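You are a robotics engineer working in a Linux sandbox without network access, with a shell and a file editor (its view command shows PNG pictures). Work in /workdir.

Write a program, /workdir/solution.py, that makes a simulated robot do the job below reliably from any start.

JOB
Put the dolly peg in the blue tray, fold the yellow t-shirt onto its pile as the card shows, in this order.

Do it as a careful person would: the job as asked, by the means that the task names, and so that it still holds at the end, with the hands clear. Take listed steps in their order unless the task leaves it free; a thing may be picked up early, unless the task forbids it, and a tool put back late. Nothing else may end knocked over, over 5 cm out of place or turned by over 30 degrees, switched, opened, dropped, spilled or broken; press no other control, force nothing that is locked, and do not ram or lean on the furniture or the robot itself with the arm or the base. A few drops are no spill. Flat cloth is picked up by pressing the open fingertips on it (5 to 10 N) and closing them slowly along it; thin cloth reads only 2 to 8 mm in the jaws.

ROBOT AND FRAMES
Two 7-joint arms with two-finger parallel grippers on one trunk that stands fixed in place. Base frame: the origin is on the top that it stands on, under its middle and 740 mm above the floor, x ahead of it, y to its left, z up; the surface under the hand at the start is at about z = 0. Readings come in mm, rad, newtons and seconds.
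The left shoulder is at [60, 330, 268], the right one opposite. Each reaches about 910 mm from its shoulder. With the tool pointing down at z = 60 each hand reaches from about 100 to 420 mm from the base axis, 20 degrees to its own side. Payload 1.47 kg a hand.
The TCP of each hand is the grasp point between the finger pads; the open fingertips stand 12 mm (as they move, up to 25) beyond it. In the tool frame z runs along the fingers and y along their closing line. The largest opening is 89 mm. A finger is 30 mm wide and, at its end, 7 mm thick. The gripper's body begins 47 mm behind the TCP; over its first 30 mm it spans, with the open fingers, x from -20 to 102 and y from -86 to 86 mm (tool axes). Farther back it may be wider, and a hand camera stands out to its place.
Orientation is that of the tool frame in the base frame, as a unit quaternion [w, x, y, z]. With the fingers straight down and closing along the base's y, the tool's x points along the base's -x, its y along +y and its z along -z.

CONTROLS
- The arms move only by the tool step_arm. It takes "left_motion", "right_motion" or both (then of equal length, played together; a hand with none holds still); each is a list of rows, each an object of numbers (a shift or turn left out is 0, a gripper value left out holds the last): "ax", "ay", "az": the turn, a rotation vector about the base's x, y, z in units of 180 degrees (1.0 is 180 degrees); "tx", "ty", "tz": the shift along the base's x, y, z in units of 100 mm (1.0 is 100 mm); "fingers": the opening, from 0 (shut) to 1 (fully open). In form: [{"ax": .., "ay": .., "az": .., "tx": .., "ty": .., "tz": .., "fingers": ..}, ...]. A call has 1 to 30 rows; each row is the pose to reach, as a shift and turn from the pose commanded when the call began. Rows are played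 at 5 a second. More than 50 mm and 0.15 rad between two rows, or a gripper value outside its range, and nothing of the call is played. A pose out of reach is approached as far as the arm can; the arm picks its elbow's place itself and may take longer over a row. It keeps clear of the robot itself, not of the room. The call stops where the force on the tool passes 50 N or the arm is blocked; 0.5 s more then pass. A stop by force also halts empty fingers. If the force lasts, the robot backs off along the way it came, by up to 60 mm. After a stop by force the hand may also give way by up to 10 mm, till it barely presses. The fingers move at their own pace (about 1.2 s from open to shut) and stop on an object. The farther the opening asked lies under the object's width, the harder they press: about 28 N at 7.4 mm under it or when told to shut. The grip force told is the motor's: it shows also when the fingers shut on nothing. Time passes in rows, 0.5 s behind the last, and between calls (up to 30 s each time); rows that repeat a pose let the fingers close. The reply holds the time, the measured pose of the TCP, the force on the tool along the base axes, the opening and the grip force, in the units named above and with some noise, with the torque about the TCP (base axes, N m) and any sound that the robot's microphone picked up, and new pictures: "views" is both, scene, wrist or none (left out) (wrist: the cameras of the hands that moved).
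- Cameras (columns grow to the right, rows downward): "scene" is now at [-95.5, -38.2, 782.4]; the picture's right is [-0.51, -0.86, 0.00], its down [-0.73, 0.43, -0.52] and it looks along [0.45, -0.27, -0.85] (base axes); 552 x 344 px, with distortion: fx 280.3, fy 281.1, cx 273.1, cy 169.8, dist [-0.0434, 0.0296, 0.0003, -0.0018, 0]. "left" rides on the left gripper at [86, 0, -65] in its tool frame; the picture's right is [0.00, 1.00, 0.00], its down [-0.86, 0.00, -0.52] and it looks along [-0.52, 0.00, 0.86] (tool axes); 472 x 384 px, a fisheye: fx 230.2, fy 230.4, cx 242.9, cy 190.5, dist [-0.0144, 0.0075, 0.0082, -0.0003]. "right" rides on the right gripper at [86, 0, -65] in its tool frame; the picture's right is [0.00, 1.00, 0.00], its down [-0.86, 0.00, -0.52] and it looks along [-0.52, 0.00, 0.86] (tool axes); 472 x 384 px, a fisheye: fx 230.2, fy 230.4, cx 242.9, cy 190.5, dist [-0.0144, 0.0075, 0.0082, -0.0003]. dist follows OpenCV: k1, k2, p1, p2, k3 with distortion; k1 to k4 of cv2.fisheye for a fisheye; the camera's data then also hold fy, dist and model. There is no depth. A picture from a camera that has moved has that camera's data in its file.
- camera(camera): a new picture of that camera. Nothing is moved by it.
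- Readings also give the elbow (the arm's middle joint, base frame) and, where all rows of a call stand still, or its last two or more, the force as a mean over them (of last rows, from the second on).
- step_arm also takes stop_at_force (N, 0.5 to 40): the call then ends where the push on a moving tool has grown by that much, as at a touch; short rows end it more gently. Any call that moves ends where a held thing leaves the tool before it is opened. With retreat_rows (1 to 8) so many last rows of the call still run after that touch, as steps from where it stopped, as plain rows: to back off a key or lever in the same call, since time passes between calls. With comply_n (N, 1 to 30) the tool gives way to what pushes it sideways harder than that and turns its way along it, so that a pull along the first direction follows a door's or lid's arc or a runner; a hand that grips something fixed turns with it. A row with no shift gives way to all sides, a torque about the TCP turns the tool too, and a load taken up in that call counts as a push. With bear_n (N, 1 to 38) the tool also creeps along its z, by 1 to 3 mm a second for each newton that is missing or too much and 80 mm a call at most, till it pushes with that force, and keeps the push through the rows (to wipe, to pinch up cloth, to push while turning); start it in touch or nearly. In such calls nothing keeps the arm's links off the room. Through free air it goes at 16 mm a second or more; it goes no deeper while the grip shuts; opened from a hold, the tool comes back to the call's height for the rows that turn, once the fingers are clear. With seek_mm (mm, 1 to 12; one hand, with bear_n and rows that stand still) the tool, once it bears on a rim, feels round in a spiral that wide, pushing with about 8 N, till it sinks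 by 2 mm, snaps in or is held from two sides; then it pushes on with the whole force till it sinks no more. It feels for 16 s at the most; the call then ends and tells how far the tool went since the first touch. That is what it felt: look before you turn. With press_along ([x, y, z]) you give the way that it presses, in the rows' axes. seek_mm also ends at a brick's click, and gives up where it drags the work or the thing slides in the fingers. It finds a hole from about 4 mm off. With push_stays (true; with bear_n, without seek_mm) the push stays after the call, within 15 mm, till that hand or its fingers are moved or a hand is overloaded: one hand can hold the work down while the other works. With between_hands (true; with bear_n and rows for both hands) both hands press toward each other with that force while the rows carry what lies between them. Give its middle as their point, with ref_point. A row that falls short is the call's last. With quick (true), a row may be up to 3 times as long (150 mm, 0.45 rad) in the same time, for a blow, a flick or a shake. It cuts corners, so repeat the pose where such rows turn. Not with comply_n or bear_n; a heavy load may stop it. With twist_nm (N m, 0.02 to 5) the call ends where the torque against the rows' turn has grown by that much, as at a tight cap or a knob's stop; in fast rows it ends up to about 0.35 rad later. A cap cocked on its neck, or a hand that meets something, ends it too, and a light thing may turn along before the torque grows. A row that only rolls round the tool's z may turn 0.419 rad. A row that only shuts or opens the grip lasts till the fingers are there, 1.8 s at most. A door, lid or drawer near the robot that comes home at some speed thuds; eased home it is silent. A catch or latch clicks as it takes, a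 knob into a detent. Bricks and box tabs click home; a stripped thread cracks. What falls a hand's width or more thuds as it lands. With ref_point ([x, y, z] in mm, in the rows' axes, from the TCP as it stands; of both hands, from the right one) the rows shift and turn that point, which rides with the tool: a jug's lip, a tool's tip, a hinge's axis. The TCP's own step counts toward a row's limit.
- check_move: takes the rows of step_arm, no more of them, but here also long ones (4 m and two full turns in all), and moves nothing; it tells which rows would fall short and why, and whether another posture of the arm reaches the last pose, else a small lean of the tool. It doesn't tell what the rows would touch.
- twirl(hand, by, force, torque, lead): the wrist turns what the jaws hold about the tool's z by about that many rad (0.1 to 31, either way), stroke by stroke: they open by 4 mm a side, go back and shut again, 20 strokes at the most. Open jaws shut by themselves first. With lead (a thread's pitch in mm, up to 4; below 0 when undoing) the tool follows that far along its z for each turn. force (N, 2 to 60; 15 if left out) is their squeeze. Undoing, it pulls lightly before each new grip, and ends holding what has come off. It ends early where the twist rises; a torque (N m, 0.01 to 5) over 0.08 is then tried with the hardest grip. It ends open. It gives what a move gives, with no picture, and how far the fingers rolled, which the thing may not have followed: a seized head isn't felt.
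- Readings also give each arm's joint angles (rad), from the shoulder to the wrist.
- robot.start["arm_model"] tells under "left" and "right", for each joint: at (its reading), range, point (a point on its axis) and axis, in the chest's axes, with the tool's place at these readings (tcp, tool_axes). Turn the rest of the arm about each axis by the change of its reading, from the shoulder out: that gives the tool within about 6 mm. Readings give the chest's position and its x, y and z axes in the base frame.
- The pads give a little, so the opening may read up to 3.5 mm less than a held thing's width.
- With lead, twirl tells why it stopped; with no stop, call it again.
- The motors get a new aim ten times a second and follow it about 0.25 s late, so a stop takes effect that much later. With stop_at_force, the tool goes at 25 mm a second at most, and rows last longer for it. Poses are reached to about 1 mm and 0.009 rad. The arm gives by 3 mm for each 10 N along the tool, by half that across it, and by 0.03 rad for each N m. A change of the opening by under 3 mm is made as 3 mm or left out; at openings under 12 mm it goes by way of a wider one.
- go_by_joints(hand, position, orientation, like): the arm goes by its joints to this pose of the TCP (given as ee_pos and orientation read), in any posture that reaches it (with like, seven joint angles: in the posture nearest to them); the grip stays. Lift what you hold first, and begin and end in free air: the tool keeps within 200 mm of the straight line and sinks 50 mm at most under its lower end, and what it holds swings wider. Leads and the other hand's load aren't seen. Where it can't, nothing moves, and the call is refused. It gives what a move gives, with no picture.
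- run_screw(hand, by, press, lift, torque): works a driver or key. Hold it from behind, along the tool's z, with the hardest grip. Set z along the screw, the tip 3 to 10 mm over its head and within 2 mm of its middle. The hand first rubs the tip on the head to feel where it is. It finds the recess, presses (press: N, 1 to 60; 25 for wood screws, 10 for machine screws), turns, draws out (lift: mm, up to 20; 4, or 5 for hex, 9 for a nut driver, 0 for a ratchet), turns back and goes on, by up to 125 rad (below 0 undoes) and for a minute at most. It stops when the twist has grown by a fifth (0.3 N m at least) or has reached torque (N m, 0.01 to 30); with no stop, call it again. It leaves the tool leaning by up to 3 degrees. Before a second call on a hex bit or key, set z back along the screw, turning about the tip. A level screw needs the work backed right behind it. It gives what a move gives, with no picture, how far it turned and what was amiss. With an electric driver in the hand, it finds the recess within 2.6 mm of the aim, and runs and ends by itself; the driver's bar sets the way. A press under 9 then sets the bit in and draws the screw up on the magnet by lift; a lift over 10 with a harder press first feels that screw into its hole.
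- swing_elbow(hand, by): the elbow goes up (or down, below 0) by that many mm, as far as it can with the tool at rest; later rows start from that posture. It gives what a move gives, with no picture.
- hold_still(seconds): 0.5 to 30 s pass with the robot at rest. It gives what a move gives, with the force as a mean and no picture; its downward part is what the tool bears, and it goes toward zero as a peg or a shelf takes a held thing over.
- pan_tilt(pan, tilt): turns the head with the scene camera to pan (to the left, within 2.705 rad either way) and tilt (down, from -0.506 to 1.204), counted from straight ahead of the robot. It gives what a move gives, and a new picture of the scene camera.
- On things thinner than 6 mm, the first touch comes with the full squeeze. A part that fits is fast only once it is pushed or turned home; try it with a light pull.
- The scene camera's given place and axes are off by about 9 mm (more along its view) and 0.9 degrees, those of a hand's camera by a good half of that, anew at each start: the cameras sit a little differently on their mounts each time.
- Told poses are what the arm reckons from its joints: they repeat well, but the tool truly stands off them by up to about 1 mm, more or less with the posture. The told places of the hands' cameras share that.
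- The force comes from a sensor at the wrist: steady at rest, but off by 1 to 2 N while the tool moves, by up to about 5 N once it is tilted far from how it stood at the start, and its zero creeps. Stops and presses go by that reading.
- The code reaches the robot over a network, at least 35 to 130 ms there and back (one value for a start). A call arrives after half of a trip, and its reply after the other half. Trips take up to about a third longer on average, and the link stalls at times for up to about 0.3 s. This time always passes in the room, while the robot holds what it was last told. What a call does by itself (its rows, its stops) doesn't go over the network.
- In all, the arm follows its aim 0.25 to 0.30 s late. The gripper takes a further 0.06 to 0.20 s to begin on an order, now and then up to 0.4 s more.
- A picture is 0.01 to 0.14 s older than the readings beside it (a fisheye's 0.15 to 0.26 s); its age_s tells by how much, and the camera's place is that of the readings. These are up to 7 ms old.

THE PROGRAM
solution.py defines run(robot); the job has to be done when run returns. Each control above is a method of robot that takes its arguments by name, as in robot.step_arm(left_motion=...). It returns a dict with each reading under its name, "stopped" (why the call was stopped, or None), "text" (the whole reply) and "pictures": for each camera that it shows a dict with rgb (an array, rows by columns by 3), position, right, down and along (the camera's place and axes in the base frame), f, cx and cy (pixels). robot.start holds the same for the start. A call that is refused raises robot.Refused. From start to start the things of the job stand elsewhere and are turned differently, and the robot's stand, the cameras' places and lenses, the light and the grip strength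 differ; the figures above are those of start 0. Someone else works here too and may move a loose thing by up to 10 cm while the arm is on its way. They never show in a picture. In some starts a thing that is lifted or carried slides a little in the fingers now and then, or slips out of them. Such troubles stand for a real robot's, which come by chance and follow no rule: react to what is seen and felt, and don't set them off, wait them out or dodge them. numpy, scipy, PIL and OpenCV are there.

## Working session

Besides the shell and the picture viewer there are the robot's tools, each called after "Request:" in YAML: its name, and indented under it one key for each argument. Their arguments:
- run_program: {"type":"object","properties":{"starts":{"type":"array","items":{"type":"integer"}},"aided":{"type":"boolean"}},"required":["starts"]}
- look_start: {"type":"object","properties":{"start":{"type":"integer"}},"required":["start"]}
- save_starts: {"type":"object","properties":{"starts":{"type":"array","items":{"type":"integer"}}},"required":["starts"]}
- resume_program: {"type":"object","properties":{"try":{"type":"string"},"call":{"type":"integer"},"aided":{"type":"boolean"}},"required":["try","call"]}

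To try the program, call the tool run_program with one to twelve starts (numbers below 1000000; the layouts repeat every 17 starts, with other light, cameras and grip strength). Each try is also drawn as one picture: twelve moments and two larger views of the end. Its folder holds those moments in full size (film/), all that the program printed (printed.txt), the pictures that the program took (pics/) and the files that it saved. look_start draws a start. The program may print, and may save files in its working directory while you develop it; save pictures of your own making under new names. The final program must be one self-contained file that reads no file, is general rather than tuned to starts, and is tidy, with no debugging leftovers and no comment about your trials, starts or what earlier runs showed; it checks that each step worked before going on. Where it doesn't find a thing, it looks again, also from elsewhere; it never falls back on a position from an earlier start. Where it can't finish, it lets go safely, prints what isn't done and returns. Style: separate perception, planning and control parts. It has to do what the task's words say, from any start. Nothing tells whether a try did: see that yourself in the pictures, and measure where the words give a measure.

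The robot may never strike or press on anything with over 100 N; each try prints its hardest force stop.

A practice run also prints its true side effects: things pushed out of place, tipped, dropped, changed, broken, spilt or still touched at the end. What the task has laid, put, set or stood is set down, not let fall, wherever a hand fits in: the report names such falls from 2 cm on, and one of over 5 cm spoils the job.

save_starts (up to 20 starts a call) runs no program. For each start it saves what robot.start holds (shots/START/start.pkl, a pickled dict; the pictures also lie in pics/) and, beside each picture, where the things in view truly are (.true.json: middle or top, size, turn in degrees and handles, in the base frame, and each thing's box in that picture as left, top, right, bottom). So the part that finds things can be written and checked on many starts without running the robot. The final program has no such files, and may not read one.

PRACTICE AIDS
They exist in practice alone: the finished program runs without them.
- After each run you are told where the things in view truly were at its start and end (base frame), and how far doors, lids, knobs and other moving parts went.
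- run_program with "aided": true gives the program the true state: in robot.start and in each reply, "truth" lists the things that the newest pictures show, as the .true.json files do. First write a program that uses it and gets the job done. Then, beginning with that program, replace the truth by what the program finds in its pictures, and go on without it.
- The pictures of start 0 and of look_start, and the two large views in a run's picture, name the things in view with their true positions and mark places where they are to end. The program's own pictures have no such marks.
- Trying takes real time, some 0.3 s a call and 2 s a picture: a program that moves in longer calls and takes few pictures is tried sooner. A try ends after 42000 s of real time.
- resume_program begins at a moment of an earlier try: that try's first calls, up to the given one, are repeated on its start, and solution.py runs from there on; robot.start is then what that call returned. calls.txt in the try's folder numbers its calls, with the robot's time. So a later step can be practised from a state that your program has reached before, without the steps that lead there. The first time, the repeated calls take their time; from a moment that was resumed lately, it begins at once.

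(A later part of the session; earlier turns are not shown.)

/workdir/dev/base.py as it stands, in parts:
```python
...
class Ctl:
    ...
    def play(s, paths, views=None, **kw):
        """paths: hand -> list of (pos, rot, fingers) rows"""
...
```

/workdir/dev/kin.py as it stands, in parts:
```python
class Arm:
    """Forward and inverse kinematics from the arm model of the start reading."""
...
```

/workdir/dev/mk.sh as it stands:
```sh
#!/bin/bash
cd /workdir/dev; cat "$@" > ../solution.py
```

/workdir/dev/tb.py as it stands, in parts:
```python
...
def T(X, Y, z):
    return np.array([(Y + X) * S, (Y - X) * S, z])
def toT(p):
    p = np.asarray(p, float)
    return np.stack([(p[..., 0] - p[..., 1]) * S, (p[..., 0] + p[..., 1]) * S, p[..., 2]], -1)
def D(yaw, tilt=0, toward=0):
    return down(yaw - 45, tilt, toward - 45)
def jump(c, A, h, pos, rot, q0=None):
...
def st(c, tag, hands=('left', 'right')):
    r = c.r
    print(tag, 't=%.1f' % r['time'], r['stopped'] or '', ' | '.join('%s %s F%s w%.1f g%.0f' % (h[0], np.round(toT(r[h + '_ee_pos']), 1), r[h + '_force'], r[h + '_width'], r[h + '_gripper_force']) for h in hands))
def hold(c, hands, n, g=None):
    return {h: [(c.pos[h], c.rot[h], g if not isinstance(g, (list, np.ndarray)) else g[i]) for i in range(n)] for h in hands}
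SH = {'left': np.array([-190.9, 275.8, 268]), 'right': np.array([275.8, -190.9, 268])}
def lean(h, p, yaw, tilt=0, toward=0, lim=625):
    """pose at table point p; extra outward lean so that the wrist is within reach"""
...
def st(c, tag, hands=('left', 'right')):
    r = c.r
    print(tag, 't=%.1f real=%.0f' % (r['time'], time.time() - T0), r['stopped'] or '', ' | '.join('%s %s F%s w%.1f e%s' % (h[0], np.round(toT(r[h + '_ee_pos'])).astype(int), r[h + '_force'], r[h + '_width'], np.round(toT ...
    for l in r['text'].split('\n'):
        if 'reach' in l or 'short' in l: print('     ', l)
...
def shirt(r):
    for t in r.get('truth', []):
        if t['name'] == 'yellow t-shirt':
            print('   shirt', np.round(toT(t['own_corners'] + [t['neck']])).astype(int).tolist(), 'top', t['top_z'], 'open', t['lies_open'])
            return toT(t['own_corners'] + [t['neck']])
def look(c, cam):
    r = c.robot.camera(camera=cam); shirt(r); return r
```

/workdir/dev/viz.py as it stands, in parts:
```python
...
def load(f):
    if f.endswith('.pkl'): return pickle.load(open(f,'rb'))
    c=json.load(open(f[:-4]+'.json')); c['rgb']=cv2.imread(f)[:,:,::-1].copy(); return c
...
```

View /workdir/dev/m1.png

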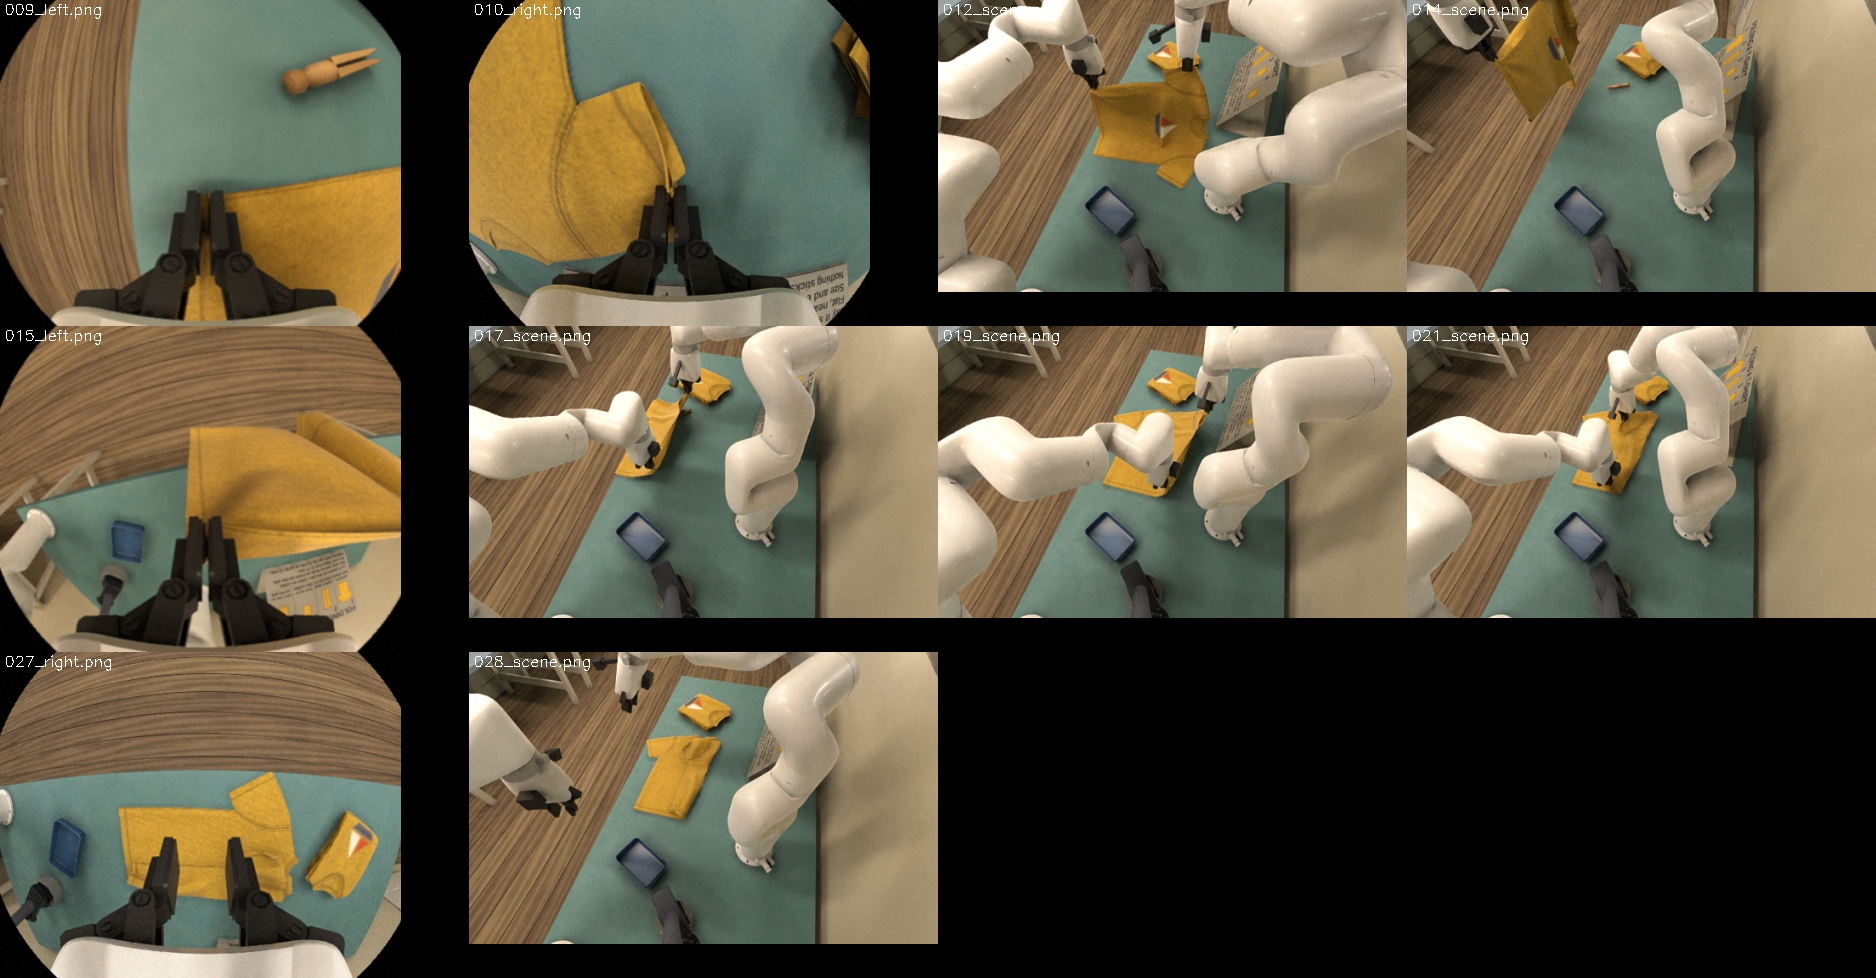

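View /workdir/dev/m2.png

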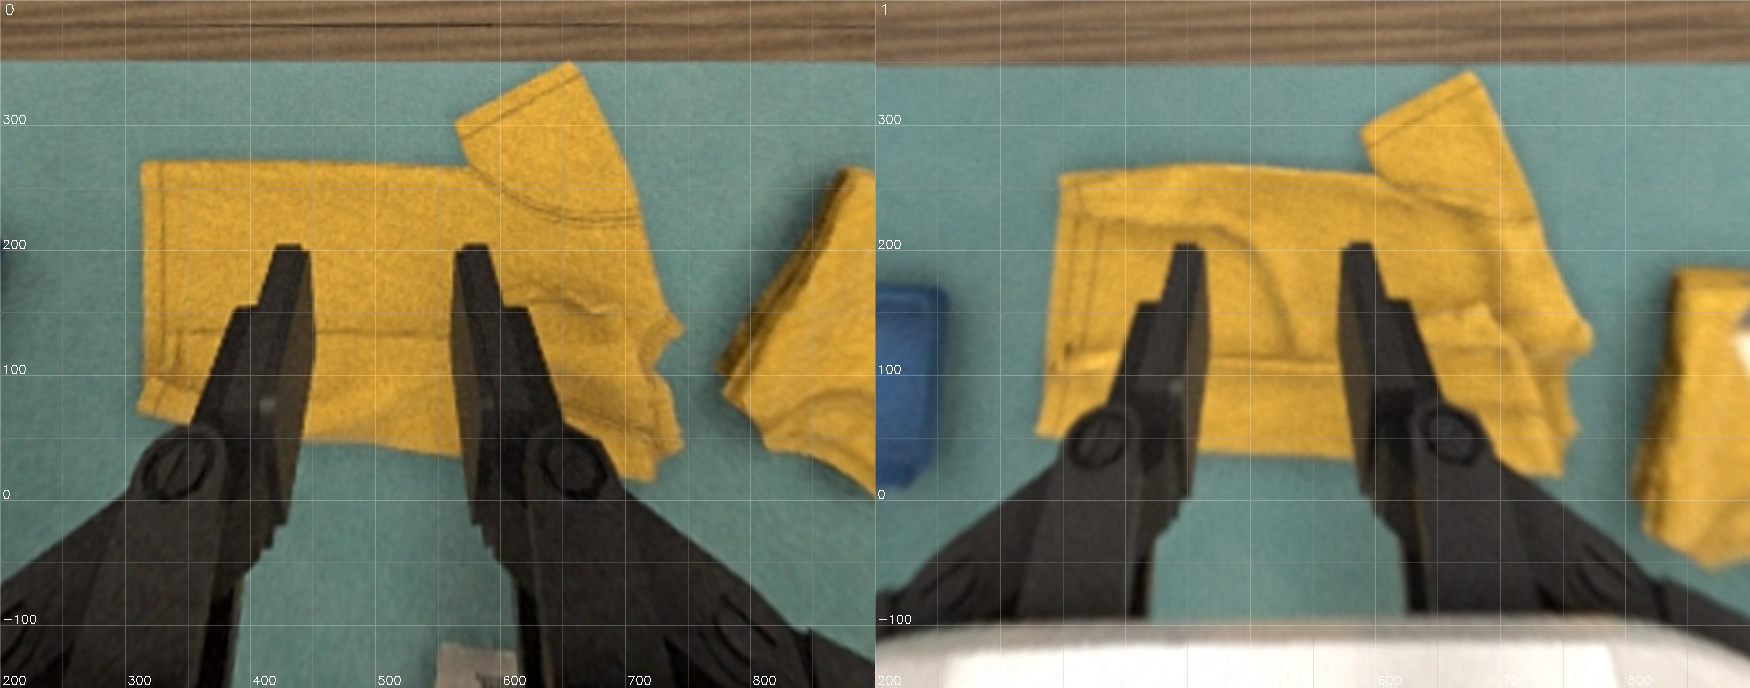

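```bash
cd /workdir/dev; python3 - <<'E'
import pickle
ids={tuple(pickle.load(open(f'../shots/{i}/start.pkl','rb'))['left_ee_pos']):i for i in range(17)}
open('ids.py','w').write('IDS = %r\ndef start_id(robot):\n    p = np.array(robot.start["left_ee_pos"])\n    return min(IDS.items(), key=lambda kv: np.linalg.norm(p - kv[0]))[1]\n'%ids)
E
cat > prim.py <<'E'
def U(deg):
    return np.array([math.cos(math.radians(deg)), math.sin(math.radians(deg)), 0])
UP = np.array([0, 0, 1.])
def tip(h, g, yaw, tilt=0, toward=0, fingers=None, lim=632):
    """pose with the fingertips' lowest point at table point g"""
    g = np.array(g, float); d = g - SH[h]; a = math.atan2(d[1], d[0]) - math.pi / 4
    r0 = D(yaw, tilt, toward)
    for t in range(0, 70):
        r = Rot.from_rotvec(math.radians(t) * np.array([math.sin(a), -math.cos(a), 0])) * r0
        z = toT(r.apply([0, 0, 1.])); x = toT(r.apply([1., 0, 0])); y = toT(r.apply([0, 1., 0]))
        p = g - 24 * z + UP * (15 * abs(x[2]) + 7 * abs(y[2]))
        w = p - 247 * z - SH[h]
        n = w - z * (w @ z); n /= np.linalg.norm(n)
        if np.linalg.norm(w - 76 * n) < lim: break
    return T(*p), r, fingers
def pinch(c, poses, w0, f=7):
    """poses: hand -> pose at the cloth; w0: hand -> opening mm"""
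    c.go(**{h: [(p[0] + UP * 45, p[1], w0[h] / 89), (p[0] + UP * 5,)] for h, p in poses.items()}, step=45, turn=.14)
    rows = {}
    for h in poses:
        g = [w0[h] / 89] * 5 + list(np.linspace(w0[h] / 89, 0, 7)[1:]) + [0] * 3
        rows[h] = [(c.pos[h] + np.array([0.3, 0.3, 0]) * (i % 2) * (i > 4), c.rot[h], x) for i, x in enumerate(g)]
    c.play(rows, bear_n=f, press_along=[0, 0, -1])
    st(c, 'pinched', poses)
def release(c, away, w=30):
    rows = {}
    for h, v in away.items():
        v = T(*v)
        rows[h] = [(c.pos[h] + v * k + UP * z, c.rot[h], w / 89) for k, z in ((.02, .3), (.05, .6), (.1, 1), (.4, 3), (.8, 10), (1, 30), (1, 60))]
    c.play(rows)
def survey(c, name, at, yaw=270, z=320, left=None):
    c.go(right=tip('right', (at[0], at[1], z), yaw, fingers=1), **({'left': left} if left else {}), step=48, turn=.145)
    c.robot.hold_still(seconds=0.5)
    r = c.robot.camera(camera='right')
    pickle.dump(dict(r['pictures']['right'], truth=r.get('truth')), open(name + '.pkl', 'wb'))
    st(c, name, [])
    return shirt(r)
def thing(r, name):
    return [t for t in r['truth'] if t['name'] == name]
def do_peg(c, R):
    c.go(left=lean('left', (250, 380, 280), 90), right=lean('right', (600, 100, 290), 90), step=48, turn=.145)
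    jump(c, R, 'right', *lean('right', (720, 150, 250), 160))
    r = c.robot.camera(camera='right')
    peg = thing(r, 'dolly peg')[0]; pile = max(thing(r, 'folded yellow t-shirt'), key=lambda t: t['centre'][2])
    tray = thing(c.robot.start, 'blue tray')[0]
    p = toT(peg['centre']); yaw = (peg['yaw'] + 45 - 60) % 180 + 60
    c.go(right=[tip('right', p + UP * 60, yaw, fingers=.55), tip('right', (p[0], p[1], 3), yaw)], step=45)
    c.play(hold(c, ['right'], 1, 0))
    t = toT(tray['centre']); ty = (tray['yaw'] + 45 + 90 - 130) % 180 + 130
    c.go(right=[tip('right', p + UP * 70, yaw), tip('right', (t[0], t[1], 70), ty), tip('right', (t[0], t[1], 9), ty)], step=45)
    st(c, 'peg', ['right'])
    c.play(hold(c, ['right'], 1, .4))
    c.go(right=[tip('right', (t[0], t[1], 100), ty), tip('right', (520, 100, 150), 200)], step=45)
    return t, toT(pile['centre']), pile['yaw'] + 45 + 90
E
cat > e4.py <<'E'
VAR = {0: ('R', 1), 2: ('R', 2), 3: ('R', 1), 7: ('R', 2), 4: ('S', 1), 8: ('S', 2), 9: ('R', 1), 12: ('S', 1)}
def run(robot):
    c = Ctl(robot)
    R = Arm(robot.start, 'right'); L = Arm(robot.start, 'left')
    kind, nh = VAR[start_id(robot)]
    k = shirt(robot.start); cx = (k[0, 0] + k[1, 0]) / 2
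    tray, pile, pd = do_peg(c, R)
    print(kind, nh, 'pile', pile, pd)
    XH = 295 if cx < 470 else 320
    H = 88
    jump(c, L, 'left', *lean('left', (430, 300, 150), 180))
    jump(c, R, 'right', *lean('right', (cx + 150, 0, 150), 270))
    sL, aL = (105, 12) if kind == 'R' else (146, 12)
    sR, aR = (H, 398) if kind == 'R' else (232, 325)
    tl = max(0, (cx + sL - 510) / 4.3)
    pinch(c, {'left': tip('left', (cx + sL, 315 - aL, 4), 180, tl, 0, lim=645), 'right': tip('right', (cx + sR, 315 - aR, 4), 270)}, {'left': 34, 'right': 30})
    sep = aR - aL - 6
    dh = sR - sL if kind == 'S' else 0
    def pair(X, Y, z, ang, dz=dh, ds=0, tr=0):
        p = np.array([X, Y, z], float)
        return tip('left', p, 270 + ang, tl, ang + 90), tip('right', p + sep * U(ang) + ds * U(ang + 90) + UP * dz, 360 + ang, tr, ang + 90)
    def go(keys, step=35):
        ks = [pair(*q) for q in keys]
        c.go(left=[q[0] for q in ks], right=[q[1] for q in ks], step=step)
        st(c, 'key')
    if kind == 'R':
        go([(cx + sL - 15, 305, 40, -90), (470, 340, 200, -80), (370, 410, 340, -40), (XH + 14, 420, 330, -2)], step=40)
        look(c, 'scene')
        go([(XH + 12, 300, 200, 0), (XH + 12, 130, 70, 0, 0, -10, 15), (XH + 12, 50, 25, 0, 0, -20, 30), (XH + 12, 20, 8, 0, -3, -22, 30)], step=30)
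        look(c, 'scene')
        release(c, {'left': (0, 0, 0), 'right': (0, -15, 0)})
    else:
        go([(cx + sL - 20, 300, 30, -90, dh * .7, dh * .7), (480, 310, 210, -80), (400, 380, 370, -45), (XH + 20, 430, 350, -2)], step=40)
        look(c, 'scene')
        go([(XH + 12, 330, 230, 0), (XH + 12, 170, 80, 0), (XH + 12, 40, 30, 0, dh * .6, -dh * .8), (XH + 12, -10, 50, 0, dh * .9, -dh * .5)], step=28)
        k = shirt(robot.camera(camera='scene'))
        yl = k[1, 1] - 166 - H + (sL - H) - 6; yr = k[4, 1] - H + (sR - H) - 8
        go([(XH + 12, yl - 45, 50, 0), (XH + 12, yl, 8, 0, 3, yr - yl)], step=22)
        release(c, {'left': (0, 0, 0), 'right': (0, 0, 0)})
    k = survey(c, 'v1', (530, 150), left=tip('left', (200, 330, 150), 180, fingers=.4))
    # second side
    hem, slv, neck = k[1], k[2], k[4]
    ang = 0
    for i in range(5):
        mid = hem - 166 * U(ang + 90); v = neck - mid; ang = math.degrees(math.atan2(v[1], v[0]))
    ax, lat = U(ang), U(ang + 90); mid[2] = 0
    print('axis', ang, mid)
    gl = hem + 18 * ax - 13 * lat; gr = slv - 24 * ax - 14 * lat
    gl[2] = gr[2] = 4
    pinch(c, {'left': tip('left', gl, 180 + ang), 'right': tip('right', gr, 180 + ang)}, {'left': 32, 'right': 32})
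    way = {'left': [], 'right': []}
    for h, g in (('left', gl), ('right', gr)):
        r = (g - mid) @ lat - H - 3
        for ph in (25, 55, 90, 125, 155, 180):
            a = math.radians(ph)
            way[h].append(tip(h, g - lat * r * (1 - math.cos(a)) + UP * (0.75 * r * math.sin(a) + (6 if h == 'left' else 10) * ph / 180), 180 + ang, 40 * max(0, ph - 30) / 150, ang + 90))
    c.go(**way, step=25); st(c, 'side2')
    release(c, {'left': -lat * 22, 'right': -lat * 22})
    k = survey(c, 'v2', (530, 100), left=tip('left', (200, 330, 150), 230, fingers=.4))
    # hem
    neck = k[4]; neck[2] = 0
    mid = mid + ax * ((k[0] + k[1]) / 2 - mid) @ np.outer(ax, ax) * 0
    Ln = (neck - mid) @ ax
    back = 0 if nh == 1 else 170
    way = {}
    grips = {'right': (0, 270)} if nh == 1 else {'left': (62, 270), 'right': (-55, 100)}
    if nh == 2:
        c.go(right=tip('right', (480, 20, 150), 110), step=48, turn=.145)
    else:
        c.go(right=tip('right', (450, 90, 100), 270), step=48, turn=.145)
    gp = {h: mid + 13 * ax + s * lat + UP * 6 for h, (s, y) in grips.items()}
    tlt = {'left': 20, 'right': 0}
    pinch(c, {h: tip(h, gp[h], grips[h][1] + ang, tlt[h], ang - 90) for h in grips}, {h: 36 for h in grips})
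    end = Ln - 30 - 13
    if nh == 1:
        prof = [(15, 35, 0), (90, 120, 5), (200, 165, 15), (310, 110, 28), (end - 20, 40, 38), (end, 10, 40)]
    else:
        prof = [(5, 40, 0), (0, 150, 0), (-15, 270, 0), (20, 215, 0), (130, 125, 0), (end - back - 20, 40, 0), (end - back, 10, 0)]
    for h in grips:
        way[h] = [tip(h, gp[h] + ax * d + UP * z, grips[h][1] + ang, *((t, ang + 180) if nh == 1 else (tlt[h], ang - 90))) for d, z, t in prof]
    c.go(**way, step=30); st(c, 'hem')
    look(c, 'scene')
    release(c, {h: ax * 22 for h in grips})
    if nh == 2:
        c.go(left=tip('left', (200, 330, 150), 230, fingers=.4), step=48)
    k = survey(c, 'v3', (640 - back, 100), yaw=200 if nh == 1 else 160)
    # carry
    neck = k[4]; hemm = (k[0] + k[1]) / 2
    a_out = max(neck @ ax, hemm @ ax) + 2; a_in = min(neck @ ax, hemm @ ax) - 28
    w = float(np.clip(a_out - a_in, 30, 70))
    g = neck + ax * (a_out - w / 2 - neck @ ax); g[2] = 10
    c.go(right=tip('right', g + UP * 100, 90 + ang), step=48, turn=.145)
    pinch(c, {'right': tip('right', g, 90 + ang)}, {'right': w})
    d = U(pd); yaw = (pd - 90) % 360
    pf = pile - 114 * d; pf[2] = 42
    c.go(right=[tip('right', g - 15 * ax + UP * 40, 90 + ang), tip('right', g - 90 * ax + UP * 160, 90 + ang), tip('right', g - 120 * ax + UP * 260, 100 + ang), tip('right', pf - 30 * d + UP * 225, yaw)], step=30)
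    st(c, 'hang'); look(c, 'scene')
    c.go(right=[tip('right', pf + d * a + UP * z, yaw, t, pd + 180) for a, z, t in ((-10, 195, 0), (70, 140, 10), (140, 75, 20), (190, 25, 25), (205, 8, 25))], step=22)
    st(c, 'laid'); look(c, 'scene')
    release(c, {'right': d * 20}, w=34)
    survey(c, 'v4', pile, yaw=160, z=230)
    look(c, 'scene')
E
./mk.sh base.py kin.py tb.py ids.py prim.py e4.py; python3 -m py_compile ../solution.py
```

```text
(no output)
```

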